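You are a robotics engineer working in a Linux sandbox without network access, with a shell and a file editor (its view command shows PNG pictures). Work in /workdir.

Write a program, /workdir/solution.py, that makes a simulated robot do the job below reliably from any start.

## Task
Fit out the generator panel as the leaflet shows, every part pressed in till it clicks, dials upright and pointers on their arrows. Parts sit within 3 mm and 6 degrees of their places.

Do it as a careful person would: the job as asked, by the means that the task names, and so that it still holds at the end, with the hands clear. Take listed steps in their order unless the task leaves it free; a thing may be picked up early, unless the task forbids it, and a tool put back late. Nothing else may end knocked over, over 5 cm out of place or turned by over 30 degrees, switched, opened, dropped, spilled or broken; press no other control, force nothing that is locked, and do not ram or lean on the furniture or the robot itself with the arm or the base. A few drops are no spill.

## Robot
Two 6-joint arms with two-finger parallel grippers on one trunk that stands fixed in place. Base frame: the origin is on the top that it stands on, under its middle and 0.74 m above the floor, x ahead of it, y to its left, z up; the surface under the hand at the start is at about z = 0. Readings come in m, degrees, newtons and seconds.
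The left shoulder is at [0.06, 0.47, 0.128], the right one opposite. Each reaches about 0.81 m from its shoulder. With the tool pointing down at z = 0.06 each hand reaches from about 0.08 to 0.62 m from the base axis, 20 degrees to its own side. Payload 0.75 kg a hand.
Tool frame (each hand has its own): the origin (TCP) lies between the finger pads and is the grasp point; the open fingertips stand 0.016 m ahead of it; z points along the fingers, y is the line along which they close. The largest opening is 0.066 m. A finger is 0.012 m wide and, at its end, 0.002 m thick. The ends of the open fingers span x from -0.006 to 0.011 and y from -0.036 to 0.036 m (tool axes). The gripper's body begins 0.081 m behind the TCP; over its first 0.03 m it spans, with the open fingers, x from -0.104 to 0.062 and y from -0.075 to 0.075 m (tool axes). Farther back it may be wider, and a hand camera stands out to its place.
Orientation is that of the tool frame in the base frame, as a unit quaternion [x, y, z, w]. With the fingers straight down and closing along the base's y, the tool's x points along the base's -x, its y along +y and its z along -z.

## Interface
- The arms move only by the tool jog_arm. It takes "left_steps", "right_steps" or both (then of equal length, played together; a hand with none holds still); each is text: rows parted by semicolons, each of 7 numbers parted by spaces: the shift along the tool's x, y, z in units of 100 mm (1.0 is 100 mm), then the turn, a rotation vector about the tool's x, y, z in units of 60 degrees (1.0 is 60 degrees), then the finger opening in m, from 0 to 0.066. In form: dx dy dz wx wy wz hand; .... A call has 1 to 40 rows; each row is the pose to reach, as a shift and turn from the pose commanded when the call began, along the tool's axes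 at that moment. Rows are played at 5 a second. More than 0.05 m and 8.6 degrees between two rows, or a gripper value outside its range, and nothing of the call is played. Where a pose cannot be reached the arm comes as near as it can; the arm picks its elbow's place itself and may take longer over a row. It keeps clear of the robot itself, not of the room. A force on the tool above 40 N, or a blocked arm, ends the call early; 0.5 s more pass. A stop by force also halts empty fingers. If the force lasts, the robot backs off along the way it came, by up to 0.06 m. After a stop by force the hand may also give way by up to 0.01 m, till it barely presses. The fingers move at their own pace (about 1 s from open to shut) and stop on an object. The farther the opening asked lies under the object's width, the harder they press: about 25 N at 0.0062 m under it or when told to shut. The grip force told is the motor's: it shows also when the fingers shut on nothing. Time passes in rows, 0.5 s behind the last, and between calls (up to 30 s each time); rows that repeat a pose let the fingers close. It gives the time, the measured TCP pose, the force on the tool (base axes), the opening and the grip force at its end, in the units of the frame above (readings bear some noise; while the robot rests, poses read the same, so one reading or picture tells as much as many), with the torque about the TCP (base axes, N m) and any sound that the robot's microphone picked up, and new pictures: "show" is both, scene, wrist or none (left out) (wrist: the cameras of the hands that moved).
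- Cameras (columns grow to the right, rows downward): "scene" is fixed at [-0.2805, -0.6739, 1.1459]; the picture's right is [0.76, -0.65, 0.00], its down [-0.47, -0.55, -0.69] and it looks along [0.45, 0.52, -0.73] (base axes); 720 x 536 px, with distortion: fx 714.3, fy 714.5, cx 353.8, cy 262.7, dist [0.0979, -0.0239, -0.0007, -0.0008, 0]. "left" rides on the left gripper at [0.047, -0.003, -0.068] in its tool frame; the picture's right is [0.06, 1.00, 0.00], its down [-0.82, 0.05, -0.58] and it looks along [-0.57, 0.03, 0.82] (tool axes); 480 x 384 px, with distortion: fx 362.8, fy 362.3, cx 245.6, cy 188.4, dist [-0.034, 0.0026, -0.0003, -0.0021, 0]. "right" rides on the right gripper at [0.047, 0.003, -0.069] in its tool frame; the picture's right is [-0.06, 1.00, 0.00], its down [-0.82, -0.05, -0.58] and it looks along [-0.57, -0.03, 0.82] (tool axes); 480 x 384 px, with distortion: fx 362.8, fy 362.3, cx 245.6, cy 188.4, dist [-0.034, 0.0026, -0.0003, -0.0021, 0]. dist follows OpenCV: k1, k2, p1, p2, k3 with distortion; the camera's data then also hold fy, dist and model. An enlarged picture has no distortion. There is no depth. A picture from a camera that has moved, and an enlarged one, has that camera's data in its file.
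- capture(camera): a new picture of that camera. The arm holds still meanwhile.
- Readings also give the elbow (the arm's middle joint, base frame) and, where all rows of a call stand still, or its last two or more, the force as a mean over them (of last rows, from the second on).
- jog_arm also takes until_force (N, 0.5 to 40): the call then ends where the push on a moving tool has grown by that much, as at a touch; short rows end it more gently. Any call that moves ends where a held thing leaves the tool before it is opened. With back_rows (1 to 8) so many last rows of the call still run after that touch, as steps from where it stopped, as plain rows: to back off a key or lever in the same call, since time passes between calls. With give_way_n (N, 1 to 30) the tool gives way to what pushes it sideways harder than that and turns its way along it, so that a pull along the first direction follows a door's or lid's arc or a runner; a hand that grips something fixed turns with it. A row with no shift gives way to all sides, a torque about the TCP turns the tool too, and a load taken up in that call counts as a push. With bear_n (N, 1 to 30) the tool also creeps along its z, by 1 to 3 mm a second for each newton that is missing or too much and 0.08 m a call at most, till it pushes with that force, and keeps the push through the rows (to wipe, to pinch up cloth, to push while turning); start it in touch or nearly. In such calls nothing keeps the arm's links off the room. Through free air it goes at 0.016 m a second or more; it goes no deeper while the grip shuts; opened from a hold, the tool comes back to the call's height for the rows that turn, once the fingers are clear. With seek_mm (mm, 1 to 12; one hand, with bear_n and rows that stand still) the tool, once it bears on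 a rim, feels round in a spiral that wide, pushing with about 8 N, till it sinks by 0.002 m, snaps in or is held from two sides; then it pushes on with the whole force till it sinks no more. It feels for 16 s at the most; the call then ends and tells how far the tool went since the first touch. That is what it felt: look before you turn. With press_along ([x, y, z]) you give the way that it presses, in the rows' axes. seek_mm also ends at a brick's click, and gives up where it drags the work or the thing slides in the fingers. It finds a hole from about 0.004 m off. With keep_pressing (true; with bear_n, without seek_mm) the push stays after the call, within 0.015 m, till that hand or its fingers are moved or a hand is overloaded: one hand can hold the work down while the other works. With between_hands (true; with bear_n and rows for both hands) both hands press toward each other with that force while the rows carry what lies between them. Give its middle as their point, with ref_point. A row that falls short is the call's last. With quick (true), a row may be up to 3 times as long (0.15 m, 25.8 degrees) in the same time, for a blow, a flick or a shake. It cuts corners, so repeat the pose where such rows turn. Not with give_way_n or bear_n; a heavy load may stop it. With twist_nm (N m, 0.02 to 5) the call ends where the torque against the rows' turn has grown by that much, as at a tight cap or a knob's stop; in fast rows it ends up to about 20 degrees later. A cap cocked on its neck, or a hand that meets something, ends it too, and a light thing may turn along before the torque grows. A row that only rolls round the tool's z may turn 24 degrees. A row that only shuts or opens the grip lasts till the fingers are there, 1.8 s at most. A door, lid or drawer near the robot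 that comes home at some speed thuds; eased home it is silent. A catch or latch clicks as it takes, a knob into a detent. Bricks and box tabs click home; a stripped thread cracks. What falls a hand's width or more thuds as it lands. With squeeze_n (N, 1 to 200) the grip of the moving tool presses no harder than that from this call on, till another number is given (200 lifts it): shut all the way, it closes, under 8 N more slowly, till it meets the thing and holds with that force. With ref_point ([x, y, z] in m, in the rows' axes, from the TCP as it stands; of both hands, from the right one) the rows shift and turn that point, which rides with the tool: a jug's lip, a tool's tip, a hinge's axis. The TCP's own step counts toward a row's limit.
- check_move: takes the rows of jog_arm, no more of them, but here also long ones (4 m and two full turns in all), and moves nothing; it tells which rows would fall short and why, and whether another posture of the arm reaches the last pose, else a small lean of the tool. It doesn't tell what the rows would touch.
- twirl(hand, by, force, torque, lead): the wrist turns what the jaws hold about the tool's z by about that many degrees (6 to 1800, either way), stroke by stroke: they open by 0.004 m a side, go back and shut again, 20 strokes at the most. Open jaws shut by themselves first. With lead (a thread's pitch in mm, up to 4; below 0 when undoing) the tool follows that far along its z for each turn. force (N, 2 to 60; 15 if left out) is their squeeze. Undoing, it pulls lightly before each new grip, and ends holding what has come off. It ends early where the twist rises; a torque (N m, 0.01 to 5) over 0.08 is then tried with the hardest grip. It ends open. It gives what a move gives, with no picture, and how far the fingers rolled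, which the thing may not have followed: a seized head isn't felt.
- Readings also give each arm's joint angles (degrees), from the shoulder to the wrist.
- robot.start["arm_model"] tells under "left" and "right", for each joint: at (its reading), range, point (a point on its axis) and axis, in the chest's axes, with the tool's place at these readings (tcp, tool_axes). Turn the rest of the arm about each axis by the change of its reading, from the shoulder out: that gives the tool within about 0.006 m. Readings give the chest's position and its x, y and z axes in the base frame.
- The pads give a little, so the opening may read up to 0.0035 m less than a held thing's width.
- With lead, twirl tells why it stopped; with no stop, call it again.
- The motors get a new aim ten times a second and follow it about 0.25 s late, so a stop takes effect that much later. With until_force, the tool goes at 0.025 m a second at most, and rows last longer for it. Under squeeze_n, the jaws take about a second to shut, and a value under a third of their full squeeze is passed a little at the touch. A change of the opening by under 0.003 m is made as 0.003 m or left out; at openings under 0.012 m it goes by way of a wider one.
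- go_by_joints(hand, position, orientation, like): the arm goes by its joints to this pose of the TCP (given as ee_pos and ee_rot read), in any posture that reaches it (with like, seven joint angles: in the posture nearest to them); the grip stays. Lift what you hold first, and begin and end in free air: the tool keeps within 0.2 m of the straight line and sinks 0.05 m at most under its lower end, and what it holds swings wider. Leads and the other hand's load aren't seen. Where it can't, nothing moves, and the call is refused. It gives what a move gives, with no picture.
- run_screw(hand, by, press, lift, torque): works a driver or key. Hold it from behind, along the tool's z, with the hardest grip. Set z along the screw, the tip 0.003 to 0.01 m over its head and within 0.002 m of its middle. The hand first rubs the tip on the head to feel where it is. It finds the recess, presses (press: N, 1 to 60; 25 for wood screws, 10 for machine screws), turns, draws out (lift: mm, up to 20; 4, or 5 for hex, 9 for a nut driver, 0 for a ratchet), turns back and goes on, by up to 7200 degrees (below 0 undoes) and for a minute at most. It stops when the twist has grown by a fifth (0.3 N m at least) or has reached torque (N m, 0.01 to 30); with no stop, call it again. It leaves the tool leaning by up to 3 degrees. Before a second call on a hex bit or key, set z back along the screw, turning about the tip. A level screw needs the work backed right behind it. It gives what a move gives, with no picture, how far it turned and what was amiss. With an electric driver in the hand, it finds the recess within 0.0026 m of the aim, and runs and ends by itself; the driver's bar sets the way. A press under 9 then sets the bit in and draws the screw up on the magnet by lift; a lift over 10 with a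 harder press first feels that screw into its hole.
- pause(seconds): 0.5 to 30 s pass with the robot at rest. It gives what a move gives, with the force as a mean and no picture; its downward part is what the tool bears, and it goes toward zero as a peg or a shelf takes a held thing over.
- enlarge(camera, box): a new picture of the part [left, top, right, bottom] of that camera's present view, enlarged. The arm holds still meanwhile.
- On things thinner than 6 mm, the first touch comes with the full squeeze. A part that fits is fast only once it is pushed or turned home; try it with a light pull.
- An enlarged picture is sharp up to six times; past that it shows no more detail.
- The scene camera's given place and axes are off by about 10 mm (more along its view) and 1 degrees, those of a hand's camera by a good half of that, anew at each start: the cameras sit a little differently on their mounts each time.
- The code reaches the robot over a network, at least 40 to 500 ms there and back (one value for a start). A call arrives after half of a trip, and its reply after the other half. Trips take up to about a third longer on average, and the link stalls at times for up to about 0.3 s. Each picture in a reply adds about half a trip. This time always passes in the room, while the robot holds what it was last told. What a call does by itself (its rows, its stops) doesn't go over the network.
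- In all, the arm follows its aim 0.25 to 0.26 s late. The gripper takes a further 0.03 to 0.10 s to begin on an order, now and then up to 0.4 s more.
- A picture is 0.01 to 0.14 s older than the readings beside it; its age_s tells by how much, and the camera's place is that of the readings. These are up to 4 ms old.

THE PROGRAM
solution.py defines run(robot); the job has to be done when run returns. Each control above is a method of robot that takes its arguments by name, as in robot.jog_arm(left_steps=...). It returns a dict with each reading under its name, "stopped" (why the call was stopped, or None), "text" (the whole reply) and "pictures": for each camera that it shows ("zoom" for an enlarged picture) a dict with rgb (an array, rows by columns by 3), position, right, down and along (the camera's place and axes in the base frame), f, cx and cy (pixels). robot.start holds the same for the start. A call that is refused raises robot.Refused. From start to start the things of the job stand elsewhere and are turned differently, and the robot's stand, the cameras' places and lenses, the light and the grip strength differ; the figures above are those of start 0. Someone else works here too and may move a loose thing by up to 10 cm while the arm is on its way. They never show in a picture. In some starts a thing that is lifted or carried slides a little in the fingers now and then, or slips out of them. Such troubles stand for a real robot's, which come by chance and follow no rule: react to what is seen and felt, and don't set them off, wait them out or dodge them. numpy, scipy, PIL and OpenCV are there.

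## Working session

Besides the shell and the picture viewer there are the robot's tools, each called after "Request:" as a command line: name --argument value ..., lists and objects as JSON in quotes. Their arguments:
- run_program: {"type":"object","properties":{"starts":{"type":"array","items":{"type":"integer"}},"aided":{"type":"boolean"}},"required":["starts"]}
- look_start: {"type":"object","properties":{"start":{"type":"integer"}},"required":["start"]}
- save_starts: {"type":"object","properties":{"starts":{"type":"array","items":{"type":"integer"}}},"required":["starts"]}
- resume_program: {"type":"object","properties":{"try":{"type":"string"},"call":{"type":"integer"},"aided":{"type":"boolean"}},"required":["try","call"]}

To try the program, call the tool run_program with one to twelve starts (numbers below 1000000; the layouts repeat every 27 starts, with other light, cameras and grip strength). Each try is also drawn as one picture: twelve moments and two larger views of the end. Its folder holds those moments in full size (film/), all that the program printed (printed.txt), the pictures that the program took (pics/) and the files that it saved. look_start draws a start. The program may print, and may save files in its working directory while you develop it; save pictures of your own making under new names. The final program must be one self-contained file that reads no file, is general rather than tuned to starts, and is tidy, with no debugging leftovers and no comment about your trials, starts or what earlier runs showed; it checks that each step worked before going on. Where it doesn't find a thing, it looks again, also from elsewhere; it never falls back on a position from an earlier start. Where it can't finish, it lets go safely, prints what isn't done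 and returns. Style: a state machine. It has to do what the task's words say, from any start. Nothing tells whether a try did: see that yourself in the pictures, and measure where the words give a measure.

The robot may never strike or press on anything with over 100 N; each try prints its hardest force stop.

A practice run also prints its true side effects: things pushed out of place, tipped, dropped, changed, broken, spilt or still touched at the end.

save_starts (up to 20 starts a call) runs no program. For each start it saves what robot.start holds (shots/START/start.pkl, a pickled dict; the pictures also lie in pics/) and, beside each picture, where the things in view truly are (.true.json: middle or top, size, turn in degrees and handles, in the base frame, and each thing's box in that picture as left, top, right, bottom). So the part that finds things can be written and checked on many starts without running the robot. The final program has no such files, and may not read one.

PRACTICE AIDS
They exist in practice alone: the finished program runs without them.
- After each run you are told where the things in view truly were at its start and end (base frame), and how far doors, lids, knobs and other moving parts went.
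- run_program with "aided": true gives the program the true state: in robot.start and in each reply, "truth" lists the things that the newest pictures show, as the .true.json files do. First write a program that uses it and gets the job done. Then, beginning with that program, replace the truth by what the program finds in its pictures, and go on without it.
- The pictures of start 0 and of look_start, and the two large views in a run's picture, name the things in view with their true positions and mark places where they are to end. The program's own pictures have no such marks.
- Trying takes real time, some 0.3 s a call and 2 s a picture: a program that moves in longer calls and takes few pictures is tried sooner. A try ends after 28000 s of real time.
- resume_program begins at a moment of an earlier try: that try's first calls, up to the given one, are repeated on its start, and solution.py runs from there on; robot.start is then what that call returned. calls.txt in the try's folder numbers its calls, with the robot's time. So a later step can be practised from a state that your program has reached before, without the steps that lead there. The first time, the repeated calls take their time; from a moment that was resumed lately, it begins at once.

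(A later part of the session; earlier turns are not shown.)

```bash
cd /workdir && cat src/a_geometry.py src/b_shapes.py
```

```text
"""Fits out the generator panel with two arms, guided by the cameras.

Lengths are in metres and angles in radians, unless a table says millimetres.
"""
import collections
import functools
import itertools

import cv2
import numpy as np
from scipy.optimize import least_squares, linear_sum_assignment
from scipy.spatial.transform import Rotation

MM = 0.001
DEG = np.pi / 180
UP = np.array([0, 0, 1.])


class Trouble(Exception):
    """A step did not work; the message tells what was seen or felt."""


# ------------------------------------------------------------------ geometry

def turn(axis, angle):
    """Rotation matrices about the coordinate axis 0, 1 or 2."""
    angle = np.asarray(angle, float)
    i, j = (axis + 1) % 3, (axis + 2) % 3
    matrix = np.zeros(angle.shape + (3, 3))
    matrix[..., axis, axis] = 1
    matrix[..., i, i] = matrix[..., j, j] = np.cos(angle)
    matrix[..., j, i] = np.sin(angle)
    matrix[..., i, j] = -np.sin(angle)
    return matrix


def frame(place=(0, 0, 0), axes=np.eye(3)):
    """Poses as 4 x 4 matrices."""
    place = np.asarray(place, float)
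    pose = np.zeros(np.broadcast_shapes(place.shape[:-1], axes.shape[:-2]) + (4, 4))
    pose[..., :3, :3], pose[..., :3, 3], pose[..., 3, 3] = axes, place, 1
    return pose


def carry(pose, points):
    """Points given in a frame, in the axes that the frame stands in."""
    return points @ np.swapaxes(pose[..., :3, :3], -1, -2) + pose[..., None, :3, 3]


def nudged(pose, change):
    """The pose shifted by change[:3] and turned about its origin by change[3:]."""
    return frame(pose[..., :3, 3] + change[..., :3],
                 Rotation.from_rotvec(change[..., 3:]).as_matrix() @ pose[..., :3, :3])


def change_to(goal, pose):
    """The change by which `nudged` takes the pose to the goal."""
    spin = Rotation.from_matrix(goal[..., :3, :3] @ np.swapaxes(pose[..., :3, :3], -1, -2))
    return np.concatenate([goal[..., :3, 3] - pose[..., :3, 3], spin.as_rotvec()], -1)


def raised(pose, height):
    return frame((0, 0, height)) @ pose


def swing(start, goal):
    """The least turn, as a rotation vector, that takes one direction to the other."""
    normal = np.cross(start, goal)
    return unit(normal) * np.arctan2(length(normal), start @ goal)


def aligned(axes, number, direction):
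    """The axes turned the least way that puts the one with this number along the direction."""
    return Rotation.from_rotvec(swing(axes[:, number], direction)).as_matrix() @ axes


def length(vectors):
    return np.linalg.norm(vectors, axis=-1)


def unit(vectors):
    return vectors / np.maximum(length(vectors), 1e-12)[..., None]


def bearing(vector):
    return np.arctan2(vector[..., 1], vector[..., 0])


def wrapped(angle):
    return (angle + np.pi) % (2 * np.pi) - np.pi


def circle(count):
    angles = (np.arange(count) + .5) * 2 * np.pi / count
    return np.c_[np.cos(angles), np.sin(angles), np.zeros(count)]


def spiral(radius, count):
    """Level shifts that circle twice, out to the radius and back to the middle."""
    shares = np.arange(1, count + 1) / count
    return radius * np.sqrt(4 * shares * (1 - shares))[:, None] * turn(2, 4 * np.pi * shares)[..., 0]


inverse = np.linalg.inv


# ---------------------------------------------------------------- kinematics

SHOULDER = {'left': np.array([.06, .47, .128]), 'right': np.array([.06, -.47, .128])}
UPPER_ARM, FOREARM, HAND = np.array([.05955, 0, .3]), .3, .1998
# The least and the greatest reading of each joint that keeps the arm off the robot's body.
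LIMITS = {side: np.array([(least, -95, 15, -125, 12, -168), (most, 67, 160, 125, 122, 168)]) * DEG
          for side, least, most in (('left', -76.5, 63.5), ('right', -63.5, 76.5))}
MOST_FOLD = 232 * DEG  # of elbow and wrist together, or the hand would meet the upper arm


def tool_axes(heading, lean=0.):
    """Fingers down, camera looking toward the heading; a lean turns the camera downward."""
    return turn(2, heading) @ turn(1, np.pi + np.asarray(lean))


def links(side, joints):
    """The tool's pose, the elbow and the wrist at these joint angles."""
    waist, shoulder, bend, roll, pitch, twist = np.moveaxis(joints, -1, 0)
    upper = turn(2, waist) @ turn(1, shoulder)
    fore = upper @ turn(1, bend)
    hand = fore @ turn(2, roll) @ turn(1, pitch) @ turn(2, twist)
    elbow = SHOULDER[side] + upper @ UPPER_ARM
    wrist = elbow + FOREARM * fore[..., 2]
    return frame(wrist + HAND * hand[..., 2], hand), elbow, wrist


def joints_for(side, tool):
    """Joint angles for tool poses."""
    reach = tool[..., :3, 3] - HAND * tool[..., :3, 2] - SHOULDER[side]
    upper, crook = length(UPPER_ARM), np.arctan2(UPPER_ARM[0], UPPER_ARM[2])
    cosine = (length(reach) ** 2 - upper ** 2 - FOREARM ** 2) / (2 * upper * FOREARM)
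    fold = np.arccos(np.clip(cosine, -1, 1))
    slope = (np.arctan2(length(reach[..., :2]), reach[..., 2])
             - np.arctan2(FOREARM * np.sin(fold), upper + FOREARM * np.cos(fold)))
    waist = bearing(reach)
    hand = turn(1, -slope - fold) @ turn(2, -waist) @ tool[..., :3, :3]
    return np.stack([waist, slope - crook, fold + crook, bearing(hand[..., 2]),
                     np.arccos(np.clip(hand[..., 2, 2], -1, 1)),
                     np.arctan2(hand[..., 2, 1], -hand[..., 2, 0])], -1)
from a_geometry import *  # build: drop


# -------------------------------------------------------------------- shapes

# Typical colours on a table that shows as PAINTS['table'].
PAINTS = {'table': (95, 105, 112), 'shade': (47, 51, 54), 'panel': (128, 158, 148),
          'hole': (60, 72, 68), 'black': (45, 47, 50), 'grey': (108, 110, 115),
          'steel': (120, 124, 128), 'white': (186, 186, 181), 'red': (148, 46, 45),
          'orange': (178, 94, 43), 'yellow': (165, 135, 38), 'green': (40, 110, 57),
          'blue': (38, 69, 138)}
PAINT_NUMBER = {paint: number for number, paint in enumerate(PAINTS)}

# Directions spread evenly over all sides.
RISES = np.linspace(-1, 1, 400)
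OUTLOOKS = (turn(2, 2.39996 * np.arange(400)) @ turn(1, np.arccos(RISES)))[..., 2]


class Solid:
    """A round or square body, given by rows of (height, half width, paint up to there) in mm."""

    def __init__(self, *profile, square=False):
        self.z = np.array([0] + [row[0] for row in profile]) * MM
        self.r = np.array([0] + [row[1] for row in profile]) * MM
        self.paints = [row[2] for row in profile]
        self.square, self.height, self.radius = square, self.z.max(), self.r.max()
        rings = [self.ring(z, r) for z, r in zip(self.z, self.r) if r > 0]
        self.rims = tuple(np.vstack(column) for column in zip(*rings))
        self.skin = tuple(np.concatenate(column) for column in zip(*self.patches()))

    def ring(self, z, r, spacing=2.5 * MM):
        """Points round the body at one height, and the way the ring runs at each."""
        out = circle(4 * int(np.clip(1.6 * r / spacing, 3, 14)))
        along = out @ turn(2, -np.pi / 2)
        if self.square:
            out = out / np.abs(out).max(1, keepdims=True)
            along = np.trunc(along / np.abs(along).max(1, keepdims=True))
        return out * r + (0, 0, z), along

    def patches(self):
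        """Points on the surface, their normals (as long as their areas) and their paints."""
        for z0, z1, r0, r1, paint in zip(self.z, self.z[1:], self.r, self.r[1:], self.paints):
            slant = np.hypot(z1 - z0, r1 - r0)
            count = 1 + int(slant / (5 * MM))
            for share in (np.arange(count) + .5) / count:
                r = r0 + share * (r1 - r0)
                points, along = self.ring(z0 + share * (z1 - z0), r, 5 * MM)
                normals = along @ turn(2, np.pi / 2) * (z1 - z0) + (0, 0, r0 - r1)
                girth = r * (8 if self.square else 2 * np.pi)
                yield (points, normals * girth / count / len(points),
                       np.full(len(points), PAINT_NUMBER[paint]))

    def contains(self, points):
        across = np.abs(points[..., :2]).max(-1) if self.square else length(points[..., :2])
        return across < np.interp(points[..., 2], self.z, self.r, left=0, right=0) - .2 * MM

    def hides(self, points, eye):
        steps = np.geomspace(.8 * MM, 90 * MM, 26)[:, None]
        return self.contains(points[:, None] + steps * unit(eye - points)[:, None]).any(1)

    def areas(self):
        """The area that each patch of the skin shows toward each outlook."""
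        points, normals, _ = self.skin
        return np.array([np.maximum(normals @ way, 0) * ~self.hides(points, way) for way in OUTLOOKS],
                        np.float32)

    def edges(self, eye):
        """Points and directions of the rims and flanks that show from the eye."""
        points, tangents = [self.rims[0]], [self.rims[1]]
        for z0, z1, r0, r1 in zip(self.z, self.z[1:], self.r, self.r[1:]):
            count = int((z1 - z0) / (2.5 * MM))
            grazing = (r0 + (r1 - r0) * (eye[2] - z0) / max(z1 - z0, 1e-6)) / length(eye[:2])
            if count == 0 or abs(grazing) >= 1 and not self.square:
                continue
            outs = (circle(4) * np.sqrt(2) if self.square else
                    turn(2, bearing(eye) + np.array([-1, 1]) * np.arccos(grazing))[..., 0])
            for out in outs:
                foot, run = out * r0 + (0, 0, z0), out * (r1 - r0) + (0, 0, z1 - z0)
                points.append(foot + (np.arange(count)[:, None] + .5) / count * run)
                tangents.append(np.tile(unit(run), (count, 1)))
        points, tangents = np.vstack(points), np.vstack(tangents)
        shown = ~self.hides(points, eye)
        return points[shown], tangents[shown]


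def strokes(corners, spacing):
    """Points along a line through the corners, and its direction at each."""
    points, tangents = [], []
    for start, end in zip(corners, corners[1:]):
        count = max(2, int(length(end - start) / spacing))
        points.append(start + (np.arange(count)[:, None] + 1) / (count + 1) * (end - start))
        tangents.append(np.tile(unit(end - start), (count, 1)))
    return np.vstack(points), np.vstack(tangents)


class Fingers:
    """The outline of the two fingers as the hand's own camera sees it, in the tool frame."""

    RIM = np.array([[13.2, 11.34, -6.1], [8.82, 1.42, 15.93], [8.73, 0, 15.93],
                    [-1.22, 0, 16.01], [-17.97, 4.72, -29.86]]) * MM
    ROOT = np.array([[30, 34, -40], [30, 6, -40], [-22, 6, -42], [-22, 34, -42]]) * MM

    def __init__(self, opening):
        def pair(points):
            return [(points + (0, opening / 2, 0)) * (1, side, 1) for side in (-1, 1)]
        self.rims, self.hulls = pair(self.RIM), pair(np.vstack([self.RIM, self.ROOT]))

    def edges(self, _eye):
        return tuple(map(np.vstack, zip(*(strokes(rim, 1.2 * MM) for rim in self.rims))))


# --------------------------------------------------------------------- panel

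PANEL_TOP = 52 * MM
PANEL_HALF = np.array([158.8, 103.4]) * MM
COLUMNS, LAMP_ROW = (-128, -73, -18, 37), -6
HOLDER = Solid((0, 10.35, 'black'), (10, 10.35, 'black'), (10, 7.2, 'black'), (10, 0, 'black'))
SHAFT = Solid((0, 3, 'steel'), (14, 3, 'steel'), (14, 0, 'steel'))
# Each hole's x, y and half width in mm, and whether it is square.
HOLES = ([(-118, 60, 22.75, True), (-42, 60, 23.3, False), (30, 60, 11.75, False),
          (112, 60, 11.75, False)] + [(x, -66, 11.75, False) for x in COLUMNS])
YELLOW_RING = (112, 60, 28.8, False)
SHAFTS = ((112, -8), (112, -68))
ARROW = np.array([(0, 16.25, 0), (2.9, 22, 0), (-2.9, 22, 0), (0, 16.25, 0)]) * MM


class Panel:
    """The panel with what stands on it. Its frame lies in the middle of its top face."""

    def __init__(self):
        self.pose, self.fitted = None, []
        self.standing = [(HOLDER, frame((x * MM, LAMP_ROW * MM, 0))) for x in COLUMNS]
        self.standing += [(SHAFT, frame((x * MM, y * MM, 0))) for x, y in SHAFTS]
        corners = np.array([[1, 1], [-1, 1], [-1, -1], [1, -1], [1, 1]]) * PANEL_HALF
        self.corners = np.c_[corners, np.zeros(5)]
        lines = [strokes(self.corners, 16 * MM)]
        lines += [strokes(ARROW + (x * MM, y * MM, 0), 2 * MM) for x, y in SHAFTS]
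        self.rims = []
        for x, y, half, square in HOLES + [YELLOW_RING]:
            points, tangents = Solid((0, half, 'hole'), square=square).rims
            self.rims.append(points + (x * MM, y * MM, 0))
            lines.append((self.rims[-1], tangents))
        self.flat = tuple(map(np.vstack, zip(*lines)))

    def edges(self, eye):
        points, tangents = [self.flat[0]], [self.flat[1]]
        for solid, pose in self.standing:
            own, along = solid.edges(carry(inverse(pose), eye)[0])
            own = carry(pose, own)
            above = (own[:, 2] > MM) | (solid is HOLDER)
            points.append(own[above])
            tangents.append(along[above] @ pose[:3, :3].T)
        points, tangents = np.vstack(points), np.vstack(tangents)
        shown = np.ones(len(points), bool)
        for solid, pose in self.standing:
            near = length(points - pose[:3, 3]) < solid.radius + 60 * MM
            back = inverse(pose)
            shown[near] &= ~solid.hides(carry(back, points[near]), carry(back, eye)[0])
        return points[shown], tangents[shown]

    def fit(self, solid, pose):
        """Add a part, in the place of whatever it covers."""
        self.fitted.append((solid, pose))
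        self.standing = [(other, at) for other, at in self.standing if other.radius > solid.radius
                         or length((at - pose)[:2, 3]) > MM] + [(solid, pose)]

    def box(self):
        """The corners of the panel's top and foot, in the base frame."""
        corners = carry(self.pose, self.corners)
        return np.vstack([corners, corners * (1, 1, 0)])

    def bodies(self):
        """The points round each thing that stands on the panel, in the base frame."""
        return [carry(self.pose @ pose, solid.rims[0][solid.rims[0][:, 2] >= -pose[2, 3] - MM])
                for solid, pose in self.standing]

    def covers(self, points, margin=0.):
        """Whether these points lie over or under the panel."""
        local = (points - self.pose[:3, 3]) @ self.pose[:3, :2]
        return (np.abs(local) < PANEL_HALF + margin).all(-1)

    def sketch(self, places):
        """The colours that the panel and the table round it roughly have at these places."""
        colours = np.full(places.shape, PAINTS['table'], np.float32)
        colours[(np.abs(places[..., :2]) < PANEL_HALF).all(-1)] = PAINTS['panel']
        marks = [(YELLOW_RING, 'yellow')] + [(hole, 'hole') for hole in HOLES]
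        for (x, y, half, square), paint in marks:
            away = np.abs(places[..., :2] / MM - (x, y))
            colours[(away.max(-1) if square else length(away)) < half] = PAINTS[paint]
        for solid, pose in self.standing:
            colours[length(places[..., :2] - pose[:2, 3]) < solid.radius] = PAINTS[solid.paints[-1]]
        return colours
```

```bash
cd /workdir && cat src/c_view.py
```

```text
from b_shapes import *  # build: drop


# ------------------------------------------------------------------ pictures

# How many pixels far an edge is looked for, round by round, when a body is fitted to a picture.
WIDE_SEARCH = (14, 10, 7, 5, 4, 3, 2, 2)


def camera_pose(picture):
    axes = np.c_[picture['right'], picture['down'], picture['along']]
    return frame(picture['position'], Rotation.from_matrix(axes).as_matrix())


def sample(image, pixels, border=cv2.BORDER_REPLICATE):
    """The image's values at pixels, an array of any shape with column and row last."""
    flat = np.clip(pixels.reshape(-1, 2), -1e4, 1e4).astype(np.float32)
    padded = np.zeros((len(flat) // 512 + 1, 512, 2), np.float32)
    padded.reshape(-1, 2)[:len(flat)] = flat
    values = cv2.remap(image, padded, None, cv2.INTER_LINEAR, borderMode=border)
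    return values.reshape(-1, *image.shape[2:])[:len(flat)].reshape(
        pixels.shape[:-1] + image.shape[2:])


def disc(size):
    return cv2.getStructuringElement(cv2.MORPH_ELLIPSE, (size, size))


def opened(mask, size):
    """The mask without the bits into which no box of this size fits."""
    return cv2.morphologyEx(np.uint8(mask), cv2.MORPH_OPEN, np.ones(np.broadcast_to(size, 2)))


class View:
    """A picture without distortion, and the pose of the camera that took it."""

    def __init__(self, picture, pose):
        self.pose, self.focal = pose, picture['f']
        self.centre = np.array([picture['cx'], picture['cy']])
        self.rgb = cv2.GaussianBlur(picture['rgb'].astype(np.float32), (0, 0), .7)
        self.clear = np.ones(self.rgb.shape[:2], np.float32)
        across, down = (cv2.Sobel(self.rgb, -1, *order, scale=1 / 8) for order in ((1, 0), (0, 1)))
        xx, yy, xy = (across * across).mean(2), (down * down).mean(2), (across * down).mean(2)
        scale = .7 * (xx + yy + cv2.GaussianBlur(xx + yy, (0, 0), 2.5)) + 5
        self.grain = cv2.GaussianBlur(np.dstack([xx - yy, 2 * xy]) / scale[..., None], (0, 0), .7)

    @property
    def eye(self):
        return self.pose[:3, 3]

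    def project(self, points):
        local = (points - self.eye) @ self.pose[:3, :3]
        return local[..., :2] / np.maximum(local[..., 2:], MM) * self.focal + self.centre

    def rays(self, pixels):
        flat = (pixels - self.centre) / self.focal
        return np.concatenate([flat, np.ones_like(flat[..., :1])], -1) @ self.pose[:3, :3].T

    def meet(self, pixels, height):
        """Where the lines of sight through these pixels come down to the height."""
        rays = self.rays(pixels)
        return self.eye + rays * (height - self.eye[2]) / np.minimum(rays[..., 2:], -1e-3)

    def sees(self, pixels):
        return sample(self.clear, pixels, cv2.BORDER_CONSTANT) > .99

    def hull(self, points):
        """A mask of what the convex body round these points covers."""
        mask = np.zeros(self.clear.shape, np.uint8)
        pixels = np.clip(self.project(points), -3e3, 3e3).round().astype(np.int32)
        return cv2.fillConvexPoly(mask, cv2.convexHull(pixels), 1)

    def cover(self, points, margin=4):
        """Leave out what the convex body round these points hides."""
        self.clear[cv2.dilate(self.hull(points), np.ones((2 * margin + 1,) * 2)) > 0] = 0

    def trace(self, body, pose):
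        """The body's visible edges: their points, their pixels and the pixels' normals."""
        points, tangents = body.edges(carry(inverse(pose), self.eye)[0])
        points = carry(pose, points)
        pixels = self.project(points)
        along = unit(self.project(points + .1 * MM * tangents @ pose[:3, :3].T) - pixels)
        seen = self.sees(pixels)
        return points[seen], pixels[seen], along[seen, ::-1] * (1, -1)

    def agreement(self, pixels, normals):
        """How plainly the picture has an edge with these normals at these pixels (-1 to 1)."""
        wanted = np.stack([normals[..., 0] ** 2 - normals[..., 1] ** 2, 2 * normals.prod(-1)], -1)
        return (sample(self.grain, pixels, cv2.BORDER_CONSTANT) * wanted).sum(-1)

    def best_shift(self, body, poses, reach):
        """Of these like poses and the shifts in pixels, those at which the body's edges fit best.

        Gives how well they fit (0 to 1), the pose and the shift.
        """
        points, tangents = body.edges(carry(inverse(poses[len(poses) // 2]), self.eye)[0])
        pixels = self.project(carry(poses, points))
        along = unit(self.project(carry(poses, points + .1 * MM * tangents)) - pixels)
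        seen = self.sees(pixels)
        normals = along[..., ::-1] * (1, -1) * seen[..., None]
        steps = [np.arange(-far, far + 1, 1 + np.min(reach) // 12) for far in np.broadcast_to(reach, 2)]
        shifts = np.stack(np.meshgrid(*steps), -1).reshape(-1, 2)
        scores = self.agreement(pixels + shifts[:, None, None], normals).sum(2) / (seen.sum(1) + 5)
        shift, pose = np.unravel_index(scores.argmax(), scores.shape)
        return scores.max(), poses[pose], shifts[shift]

    def shifted(self, pose, point, shift):
        """The pose moved across the view so that its point shows so many pixels farther on."""
        return frame(self.pose[:3, :2] @ shift * ((point - self.eye) @ self.pose[:3, 2]) / self.focal) @ pose

    def edge_offsets(self, pixels, normals, reach):
        """How far along its normal the picture's edge lies from each pixel, where there is one."""
        steps = np.arange(-reach - 1, reach + 1.1, .5)
        lines = pixels[:, None] + steps[:, None] * normals[:, None]
        aside = normals[:, None, ::-1] * (1, -1)
        colours = sum(sample(self.rgb, lines + k * aside) for k in (-1.5, 0, 1.5)) / 3
        slope = length(colours[:, 2:] - colours[:, :-2]) / np.sqrt(3)
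        left, middle, right = slope[:, :-2], slope[:, 1:-1], slope[:, 2:]
        peaks = (middle >= left) & (middle > right) & (middle > 1.5)
        appeal = peaks * np.sqrt(middle) * np.exp(-(steps[2:-2] / reach) ** 2)
        best = np.arange(len(pixels)), appeal.argmax(1)
        bend = np.minimum(left[best] - 2 * middle[best] + right[best], -1e-6)
        return steps[2:-2][best[1]] + (left[best] - right[best]) / (4 * bend), peaks[best]

    def fit(self, body, start, doubt, reaches=(4, 3, 2, 2), axes=np.eye(3), prior=None):
        """Move the body so that its edges lie on the picture's.

        `doubt` tells how far the prior pose may be off: three shifts and three turns along
        the axes. Gives the pose, its information matrix and the share of edges found.
        """
        spread = np.kron(np.eye(2), axes) / doubt
        belief, prior, pose = spread @ spread.T, start if prior is None else prior, start
        information, share = belief, 0.
        for reach in reaches:
            points, pixels, normals = self.trace(body, pose)
            if len(points) < 12:
                return pose, belief, 0.
            offsets, found = self.edge_offsets(pixels, normals, reach)
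            pull = np.stack([((self.project(points + step) - pixels) * normals).sum(1)
                             for step in np.eye(3) * 1e-5], 1) / 1e-5
            jacobian = np.c_[pull, np.cross(points - pose[:3, 3], pull)]
            change = np.zeros(6)
            for scale in np.geomspace(reach, reach / 4, 5):
                weights = 2 * found / (1 + ((offsets - jacobian @ change) / scale) ** 2) ** 2
                information = (jacobian.T * weights) @ jacobian + belief
                change = np.linalg.solve(information, jacobian.T @ (weights * offsets)
                                         + belief @ change_to(prior, pose))
            pose = nudged(pose, change)
            share = np.mean(found & (np.abs(offsets - jacobian @ change) < 1))
        return pose, information, share


def doubt(shift_mm, turn_degrees):
    return np.r_[np.broadcast_to(shift_mm, 3) * MM, np.broadcast_to(turn_degrees, 3) * DEG]


class Imprint:
    """The edges that a held part shows just after the grip; they tell if it slides later on."""

    def __init__(self, view, solid, pose):
        points, pixels, normals = view.trace(solid, pose)
        offsets, found = view.edge_offsets(pixels, normals, 2)
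        pixels = pixels + offsets[:, None] * normals
        found &= view.agreement(pixels, normals) > .3
        points = view.eye + view.rays(pixels) * ((points - view.eye) @ view.pose[:3, 2:3])
        along = normals[:, ::-1] * (1, -1) @ view.pose[:3, :2].T
        self.marks = carry(inverse(pose), points[found]), along[found] @ pose[:3, :3]

    def edges(self, _eye):
        return self.marks

    def follow(self, view, tool, hold, pivot):
        """The part's pose in the tool frame now, and how closely its edges bear that out (0 to 1).

        A part may slide up or down between the pads, and tilt about the line between them.
        """
        def fit(start, cost):
            pose = view.fit(self, start, doubt(.5, (.5, 1.5, .5)), (2, 2, 2), tool[:3, :3])[0]
            offsets, found = view.edge_offsets(*view.trace(self, pose)[1:], 2)
            closeness = (found * np.exp(-(2 * offsets) ** 2)).sum() / max(len(found), 12)
            return closeness - cost, inverse(tool) @ pose, closeness

        fits = [fit(tool @ hold, 0)]
        if fits[0][0] < .65:
            slides = frame(np.arange(-12, 12, .5)[:, None] * MM * UP)
            for degrees in range(-28, 29, 4):
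                poses = slides @ tool @ frame(pivot, turn(1, degrees * DEG)) @ frame(-pivot) @ hold
                _, pose, shift = view.best_shift(self, poses, (2, 3))
                start = view.shifted(pose, carry(tool, pivot)[0], shift)
                slide = abs(pose[2, 3] - poses[len(poses) // 2, 2, 3]) / MM
                fits.append(fit(start, .08 + .003 * abs(degrees) + .008 * slide))
        return max(fits, key=lambda entry: entry[0])[1:]


def find_fingers(view, opening):
    """The tool's pose from the outline of its fingers, in a view that stands in the tool frame."""
    fingers, tries = Fingers(opening), []
    for depth in np.arange(-20, 21, 2.5) * MM:
        score, pose, shift = view.best_shift(fingers, frame(depth * view.pose[None, :3, 2]), 46)
        tip = carry(pose, Fingers.RIM[2] * (1, 0, 1))[0]
        tries.append((score, view.shifted(pose, tip, shift)))
    fits = [view.fit(fingers, pose, doubt(15, 1.5), (14, 10, 6, 4, 3, 2, 2))
            for _, pose in sorted(tries, key=lambda entry: -entry[0])[:5]]
    return max(fits, key=lambda fit: fit[2])


def lattice(half, cell):
    """A level grid of places that reaches so far along x and y."""
    x, y = (np.arange(-count, count + 1) * cell for count in np.round(half / cell).astype(int))
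    return np.stack(np.broadcast_arrays(x, y[:, None], 0.), -1)


def match(view, sketch, cell, guess, span, turns):
    """The pose near the guess at which the picture looks most like the sketch, and how much."""
    grid = lattice((np.array(sketch.shape[1::-1]) // 2 + np.ceil(span / cell)) * cell, cell)
    best = 0, guess, 0.
    for angle in turns:
        pose = guess @ frame(axes=turn(2, angle))
        pixels = view.project(grid @ pose[:3, :3].T + pose[:3, 3])
        flat, seen = sample(view.rgb, pixels), view.sees(pixels)
        if not seen.any():
            continue
        flat[~seen] = flat[seen].mean(0)
        likeness = np.maximum(cv2.matchTemplate(flat, sketch, cv2.TM_CCOEFF_NORMED), 0)
        _, score, _, corner = cv2.minMaxLoc(cv2.matchTemplate(flat, sketch, cv2.TM_CCOEFF)
                                            * np.sqrt(likeness))
        if score > best[0]:
            shift = (np.array(corner) - (np.array(likeness.shape[::-1]) - 1) / 2) * cell
            best = score, pose @ frame((*shift, 0)), likeness[corner[::-1]]
    return best[1:]


def match_panel(view, panel, guess, span, turns):
    sketch = cv2.GaussianBlur(panel.sketch(lattice(PANEL_HALF + 15 * MM, 3 * MM)), (0, 0), .8)
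    return match(view, sketch, 3 * MM, guess, span, turns)[0]
```

```bash
cd /workdir && cat src/d_parts.py
```

```text
from c_view import *  # build: drop


# --------------------------------------------------------------------- parts

class Face:
    """The marks on a part's top that tell which way it points, drawn so far from its middle."""

    def __init__(self, paint, half):
        self.cell = half * MM / 36
        fine = paint(lattice(np.full(2, 36 * self.cell), self.cell / 3) / MM)
        self.sketch = cv2.GaussianBlur(fine.astype(np.float32), (0, 0), 2.5)[::3, ::3].copy()

    def read(self, view, top, span, steps):
        """The angle by which the marks are turned from this pose, and how plainly they show."""
        pose = top
        for reach, step in steps:
            pose, likeness = match(view, self.sketch, self.cell, pose, span,
                                   np.arange(-reach, reach + step / 2, step) * DEG)
        return bearing(pose[:3, 0] @ top[:3, :3]), likeness


def dial(radius, green_to, red_from):
    """A dial whose scale has this radius in mm; its green and red arcs part at these degrees."""
    def paint(places):
        away = places[..., :2] / radius + (0, .15)
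        out, angle = length(away), (bearing(away) / DEG + 90) % 360 - 90
        tick = 200 - 220 / 6 * np.clip(np.round((200 - angle) * 6 / 220), 0, 6)
        colours = np.full(places.shape, PAINTS['white'])
        colours[(out > .87) & (out < .985) & (angle < 90) & (angle > green_to)] = PAINTS['green']
        colours[(out > .87) & (out < .985) & (angle < red_from) & (angle > -20)] = PAINTS['red']
        lines = (out * np.abs(angle - tick) * DEG < .024) & (out < 1) & ((out > .77) | (tick == 200))
        colours[lines | (out < .146)] = PAINTS['black']
        return colours
    return Face(paint, 16)


def pointer(body, stripe):
    def paint(places):
        marked = (np.abs(places[..., :1]) < 1.2) & (places[..., 1:2] > 0)
        return np.where(marked, PAINTS[stripe], PAINTS[body])
    return Face(paint, 8.5)


class Kind:
    """A kind of part. Its z axis points out of the panel, its y axis up a dial or along a pointer.

    In mm: `pinch` is the height at which it is held; `mouth` and `seat` are the heights of its
    foot over the panel as it enters and when it is home. `tilts` are the degrees at which it
    can rest, the usual one first, and `face` is given where it has to point the right way.
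    """

    def __init__(self, name, solid, pinch, mouth, seat, tilts, face=None):
        self.name, self.solid, self.face = name, solid, face
        self.pinch, self.mouth, self.seat = np.array([0, 0, pinch * MM]), mouth * MM, seat * MM
        self.tilts, self.lying = np.array(tilts) * DEG, sorted(tilts)[1]
        self.middle = np.array([0, 0, solid.height / 2])
        self.width = 2 * np.interp(pinch * MM + np.arange(-4, 5) * MM, solid.z, solid.r).max()
        self.attitudes = np.array([turn(2, azimuth) @ turn(1, tilt) for tilt in self.tilts
                                   for azimuth in self.azimuths(tilt)])

    def azimuths(self, tilt):
        """The turns on the table that tell apart how the part looks at this tilt."""
        if 0 < tilt < np.pi:
            return np.arange(0, 360, 20) * DEG
        return np.arange(0, 90, 10 if self.solid.square else 90) * DEG

    def odds(self, poses):
        """A discount on poses in which the part is not at its usual tilt."""
        rise = poses[..., 2, 2]
        return np.select([np.abs(rise - np.cos(self.tilts[0])) < .1, rise > .99], [1, .9], .65)

    def oriented(self, view, pose, steps=((180, 12), (8, 2))):
        """The pose turned as the part's face shows it, and how plainly that shows."""
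        angle, likeness = self.face.read(view, pose @ frame(2 * self.middle), 1.2 * MM, steps)
        return pose @ frame(axes=turn(2, self.squared(angle))), likeness

    def squared(self, angle):
        """The nearest turn about its axis that leaves the part's shape as it is."""
        return np.round(angle / (np.pi / 2)) * np.pi / 2 if self.solid.square else angle

    def resting(self, place, axes):
        """Poses with these axes that have the middle over the place and the lowest point on it."""
        lowest = (self.solid.rims[0] @ axes[..., 2, :, None]).min((-1, -2))
        return frame(place - axes @ self.middle * (1, 1, 0) - lowest[..., None] * UP, axes)


def lens(paint):
    solid = Solid((0, 14.1, paint), (18.5, 14.1, paint), (26.2, 12.5, paint), (29, 0, paint))
    return Kind(f'{paint} lens', solid, 14, 10, .5, (0, 90, 170))


def button(paint):
    solid = Solid((0, 10.85, paint), (19.7, 10.85, paint), (19.7, 14.5, 'steel'), (24.2, 14.5, 'steel'),
                  (24.2, 13.5, 'steel'), (32.1, 13.5, paint), (33, 0, paint))
    return Kind(f'{paint} button', solid, 27.5, 0, -20, (83, 0, 180))


def knob(paint, stripe):
    solid = Solid(*((z, r, paint) for z, r in ((0, 14.5), (1.5, 14.5), (1.5, 12.1), (16.9, 12.1),
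                                               (18.2, 11.1), (18.2, 0))))
    return Kind(f'{paint} knob', solid, 11, 15, 1.8, (0, 97, 180), pointer(paint, stripe))


METER = Kind('speed meter', Solid(
    (0, 21.9, 'black'), (28.3, 21.9, 'black'), (28.3, 23.8, 'black'), (38.5, 23.8, 'black'),
    (39.3, 20.6, 'black'), (39.3, 0, 'white'), square=True), 35.5, 0, -28, (0, 86, 180), dial(16.4, 22, 15))
GAUGE = Kind('oil gauge', Solid(
    (0, 22.6, 'steel'), (27.7, 22.6, 'steel'), (27.7, 26, 'steel'), (38.2, 26, 'steel'),
    (39.1, 22.2, 'steel'), (39.1, 0, 'white')), 35, 0, -28, (0, 83, 180), dial(17.8, 38, 30))
BUZZER = Kind('buzzer', Solid(
    (0, 11, 'black'), (19.4, 11, 'black'), (19.4, 15, 'black'), (31.5, 15, 'black'),
    *((33.2, r, 'steel') for r in (11.8, 9.95, 7.75, 5.9, 3.7, 0))), 27.5, 0, -20, (0, 85, 180))
MUSHROOM = Kind('mushroom button', Solid(
    (0, 10.9, 'black'), (19.9, 10.9, 'black'), (19.9, 14.4, 'black'), (32.7, 14.4, 'black'),
    (32.7, 19.9, 'red'), (42.8, 19.9, 'red'), (48, 0, 'red')), 36, 0, -20, (0, 75, 170))
BULB = Kind('bulb', Solid(
    (0, 5.5, 'steel'), (1, 6.3, 'steel'), (11.75, 6.5, 'steel'), (22.25, 6.5, 'white'), (23.65, 4.1, 'white'),
    (24, 0, 'yellow')), 18.5, 10, 0, (90, 0, 180))

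# The leaflet's steps in their order: each part with its place on the panel, in mm.
KIT = [*zip((METER, GAUGE, BUZZER, MUSHROOM), (hole[:2] for hole in HOLES)),
       *((BULB, (x, LAMP_ROW)) for x in COLUMNS),
       *zip(map(lens, ('white', 'green', 'orange', 'red')), ((x, LAMP_ROW) for x in COLUMNS)),
       *zip(map(button, ('blue', 'green', 'red', 'yellow')), (hole[:2] for hole in HOLES[4:])),
       *zip((knob('black', 'white'), knob('grey', 'red')), SHAFTS)]


# ------------------------------------------------------------- finding parts

# How far a paint may differ: in its tint, and in the logarithm of its brightness down and up.
LEEWAY = {'table': (.05, .4, .25), 'shade': (.05, .25, .3), 'panel': (.06, .35, .25),
          'black': (.15, 9, .5), 'grey': (.08, .35, .3), 'steel': (.15, .7, 9),
          'white': (.09, .22, 9)}
BRIGHT_LEEWAY = (.13, .7, .45)
LIKELY, SURE = .2, .3


@functools.cache
def paint_table():
    """How much every colour, in steps of 4, looks like each paint."""
    def split(colours):
        top = colours.max(-1, keepdims=True) + 10
        return (colours + 10) / top, np.log(top[..., 0])

    tints, levels = split(np.moveaxis(np.mgrid[2:256:4, 2:256:4, 2:256:4], 0, -1).astype(np.float32))
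    likeness = []
    for paint, colour in PAINTS.items():
        (tint, level), (off, down, up) = split(np.array(colour)), LEEWAY.get(paint, BRIGHT_LEEWAY)
        misfit = ((length(tints - tint) / off) ** 2
                  + ((levels - level) / np.where(levels < level, down, up)) ** 2)
        likeness.append((255 * np.exp(-misfit / 2)).astype(np.uint8))
    return np.stack(likeness, -1)


class Sighting:
    """A part at rest somewhere, and how well a picture bore that out (0 to 1)."""

    def __init__(self, kind, pose, score):
        self.kind, self.pose, self.score = kind, pose, score
        self.middle = carry(pose, kind.middle)[0]
        self.outline = carry(pose, kind.solid.rims[0])

    def overlaps(self, other, margin=0.):
        return length(self.middle - other.middle) < .46 * (self.kind.width + other.kind.width) + margin

    def agrees_with(self, other):
        return (self.kind is other.kind and length(self.middle - other.middle) < 8 * MM
                and self.pose[:3, 2] @ other.pose[:3, 2] > np.cos(30 * DEG))


class Finder:
    """Finds parts in one view; `table` is the table's colour as that camera shows it."""

    def __init__(self, view, table, panel):
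        self.view, self.panel = view, panel
        colours = view.rgb * np.float32(PAINTS['table'] / table)
        blurred = cv2.GaussianBlur(colours, (0, 0), 1.2)
        slope = np.hypot(cv2.Sobel(blurred, -1, 1, 0), cv2.Sobel(blurred, -1, 0, 1)).max(2) / 8
        lit, shaded, top = (self.liken(blurred)[..., PAINT_NUMBER[paint]] > 40
                            for paint in ('table', 'shade', 'panel'))
        on_panel = view.hull(carry(panel.pose, panel.corners))
        lit, smooth = np.where(on_panel, top, lit), (slope < 2.2) * view.clear
        plain = opened(smooth * lit, 7) | opened(smooth * (lit | (shaded > on_panel)), 15)
        patches = cv2.connectedComponents(plain, connectivity=4)[1]
        sizes = np.bincount(patches.ravel(), lit.ravel())
        self.bare = plain * (sizes > (45 * MM * view.focal / view.eye[2]) ** 2)[patches]
        self.ground = (lit | top * cv2.dilate(view.hull(panel.box()), disc(9))
                       | shaded * cv2.dilate(self.bare, disc(9))).astype(np.float32)
        self.likeness = self.liken(colours)
        self.likeness[self.bare > 0] //= 3
        for points in [carry(panel.pose, rim) for rim in panel.rims] + panel.bodies():
            self.likeness[view.hull(points) > 0] //= 2

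    @staticmethod
    def liken(colours):
        return paint_table()[tuple(np.moveaxis(np.clip(colours // 4, 0, 63).astype(int), -1, 0))]

    def skin(self, kind, poses):
        """The patches of the part at these poses, and the area of each that shows."""
        toward = (self.view.eye - carry(poses, kind.middle)) @ poses[..., :3, :3]
        return carry(poses, kind.solid.skin[0]), kind.solid.areas[(toward[..., 0, :] @ OUTLOOKS.T).argmax(-1)]

    def paint_score(self, kind, poses):
        """How well each paint that should show does show."""
        points, areas = self.skin(kind, poses)
        pixels, paints = self.view.project(points), kind.solid.skin[2]
        seen = areas * self.view.sees(pixels)
        column, row = np.moveaxis(np.clip(pixels + .5, 0, np.array(self.ground.shape[::-1]) - 1).astype(int), -1, 0)
        members = paints[:, None] == np.unique(paints)
        totals = seen @ members + 1e-12
        means = (seen * self.likeness[row, column, paints] / 255) @ members / totals
        weights = totals ** .7 / (totals ** .7).sum(-1, keepdims=True)
        return ((means + .03) ** weights).prod(-1) * np.minimum(1, seen.sum(-1) / areas.sum(-1) + .2) ** 2

    def free_share(self, pixels):
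        """The share of bare table or panel at these pixels."""
        seen = self.view.sees(pixels)
        return sample(self.ground, pixels)[seen].sum() / (seen.sum() + 1)

    def score(self, kind, pose):
        """The product of how well the paints, the edges and the surroundings bear the part out."""
        _, pixels, normals = self.view.trace(kind.solid, pose)
        hull = cv2.convexHull(self.view.project(carry(pose, kind.solid.rims[0])).astype(np.float32))[:, 0]
        outer = np.array([cv2.pointPolygonTest(hull, pixel, True) < 1 for pixel in pixels.tolist()])
        if outer.sum() < 8:
            return 0.
        edges = np.average(self.view.agreement(pixels, normals), weights=1 + 2 * outer)
        halo = pixels[outer] + unit(pixels[outer] - hull.mean(0)) * (
            3 * MM * self.view.focal / length(pose[:3, 3] - self.view.eye))
        in_view = min(1, self.view.sees(hull).mean() + .15)
        return (np.sqrt(self.paint_score(kind, pose)) * edges * (.2 + .8 * self.free_share(halo))
                * in_view * kind.odds(pose))

    def settle(self, kind, pose):
        """Slide and turn the part on its ground till it lies where the picture shows it."""
        turns = kind.solid.square or abs(pose[2, 2]) < .999
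        pivot = carry(pose, kind.pinch)[0]
        swung = frame(pivot, turn(2, np.arange(-30, 31, 5) * DEG if turns else [0])) @ frame(-pivot) @ pose
        reach = int(np.clip(4.5 * MM * self.view.focal / length(pivot - self.view.eye), 4, 11))
        _, pose, shift = self.view.best_shift(kind.solid, swung, reach)
        pose = frame(self.view.meet(self.view.project(pivot) + shift, pivot[2]) - pivot) @ pose
        pose = self.view.fit(kind.solid, pose, doubt((4, 4, .5), (.01, .01, 4 if turns else .01)), (2, 2, 2))[0]
        score = self.score(kind, pose)
        if kind.face and pose[2, 2] > .99 and score > LIKELY:
            pose, likeness = kind.oriented(self.view, pose)
            score *= min(1, .3 + likeness)
        return Sighting(kind, pose, score)

    def blobs(self):
        """Patches of one paint, or of anything but table: the paint's numbers, middle and area."""
        masks = [(list(PAINT_NUMBER.values()), self.bare == 0)]
        masks += [([PAINT_NUMBER[paint]], self.likeness[..., PAINT_NUMBER[paint]] > 90)
                  for paint in ('black', 'white', 'red', 'orange', 'yellow', 'green', 'blue')]
        bridge = 2 * int(5 * MM * self.view.focal / self.view.eye[2]) + 1
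        for paints, mask in masks:
            mask = cv2.morphologyEx(opened(mask * self.view.clear, 3), cv2.MORPH_CLOSE, disc(bridge))
            for contour in cv2.findContours(mask, cv2.RETR_LIST, cv2.CHAIN_APPROX_SIMPLE)[0]:
                moments = cv2.moments(contour)
                if moments['m00'] > 25 and cv2.contourArea(contour, True) < 0:
                    yield paints, np.array([moments['m10'], moments['m01']]) / moments['m00'], moments['m00']

    def guesses(self, kind, paints, pixel, area, ground):
        """Poses at which the part's patches of these paints would make the blob, with their scores."""
        poses = kind.resting(self.view.meet(pixel, ground + kind.middle[2]) * (1, 1, 0) + ground * UP, kind.attitudes)
        points, areas = self.skin(kind, poses)
        areas = areas * np.isin(kind.solid.skin[2], paints) + 1e-12
        middles = np.einsum('np,npk->nk', areas, points) / areas.sum(1)[:, None]
        poses = frame(self.view.meet(pixel, middles[:, 2:]) - middles) @ poses
        ratio = np.maximum(areas.sum(1) / area, area / areas.sum(1))
        scores = self.paint_score(kind, poses) / np.sqrt(ratio) * np.sqrt(kind.odds(poses))
        return zip(scores, itertools.repeat(kind), poses)

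    def find(self, kinds, expected=()):
        """Sightings of these kinds, on the table or on the panel; rivals for one thing included."""
        found = [self.settle(part.kind, part.pose) for part in expected
                 if part.kind in kinds and self.view.sees(self.view.project(part.middle))]
        for paints, pixel, size in self.blobs():
            ground = PANEL_TOP * self.panel.covers(self.view.meet(pixel, PANEL_TOP + 10 * MM))
            scale = length(self.view.meet(pixel, ground + 15 * MM) - self.view.eye) / self.view.focal
            area = size * scale ** 2 / length(self.view.rays(pixel)) ** 3
            ring = pixel + circle(24)[:, :2] * (np.sqrt(area / np.pi) + 12 * MM) / scale
            if not (6 * MM) ** 2 < area < (80 * MM) ** 2 or self.free_share(ring) < .3:
                continue
            guesses = [guess for kind in kinds if np.isin(kind.solid.skin[2], paints).any()
                       for guess in self.guesses(kind, paints, pixel, area, ground)]
            tried = []
            for score, kind, pose in sorted(guesses, key=lambda guess: -guess[0]):
                if score < .25 or len(tried) == 5:
                    break
                if not any(kind is other and pose[:3, 2] @ axis > .8 for other, axis in tried):
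                    tried.append((kind, pose[:3, 2]))
                    found.append(self.settle(kind, pose))
        found = best_of(sighting for sighting in found if sighting.score > LIKELY)
        return [part for rank, part in enumerate(found) if not any(
            self.hidden(part, better.outline) and not better.overlaps(part) for better in found[:rank])]

    def hidden(self, part, points):
        """Whether the part's middle shows within the convex body round the points."""
        return sample(self.view.hull(points), self.view.project(part.middle)) > 0

    def doubt_of(self, part):
        """The factor by which to lower the score of an earlier sighting that was not repeated."""
        pixels = self.view.project(part.outline)
        if sample(self.bare, pixels, cv2.BORDER_CONSTANT).mean() > .8:
            return 0
        in_view = self.view.sees(pixels).all() and unit(self.view.eye - part.middle)[2] > .8
        return .8 if in_view and not self.hidden(part, self.panel.box()) else 1


def best_of(sightings):
    """The best sighting of each kind at each place."""
    kept = []
    for sighting in sorted(sightings, key=lambda sighting: -sighting.score):
        if not any(other.kind is sighting.kind and other.overlaps(sighting) for other in kept):
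            kept.append(sighting)
    return kept


def share_out(sightings, kinds):
    """The sightings that together best account for these parts, with one part to a thing."""
    things = []
    for sighting in sorted(sightings, key=lambda sighting: -sighting.score):
        rivals = next((rivals for rivals in things if rivals[0].overlaps(sighting)), None)
        if rivals is None:
            things.append(rivals := [])
        rivals.append(sighting)
    table = [[next((rival for rival in rivals if rival.kind is kind), None) for rivals in things]
             for kind in kinds]
    gains = np.array([[entry.score ** 2 if entry else 0 for entry in row] for row in table])
    pairs = zip(*linear_sum_assignment(gains.reshape(len(kinds), len(things)), maximize=True))
    return [table[row][column] for row, column in pairs if table[row][column]]
```

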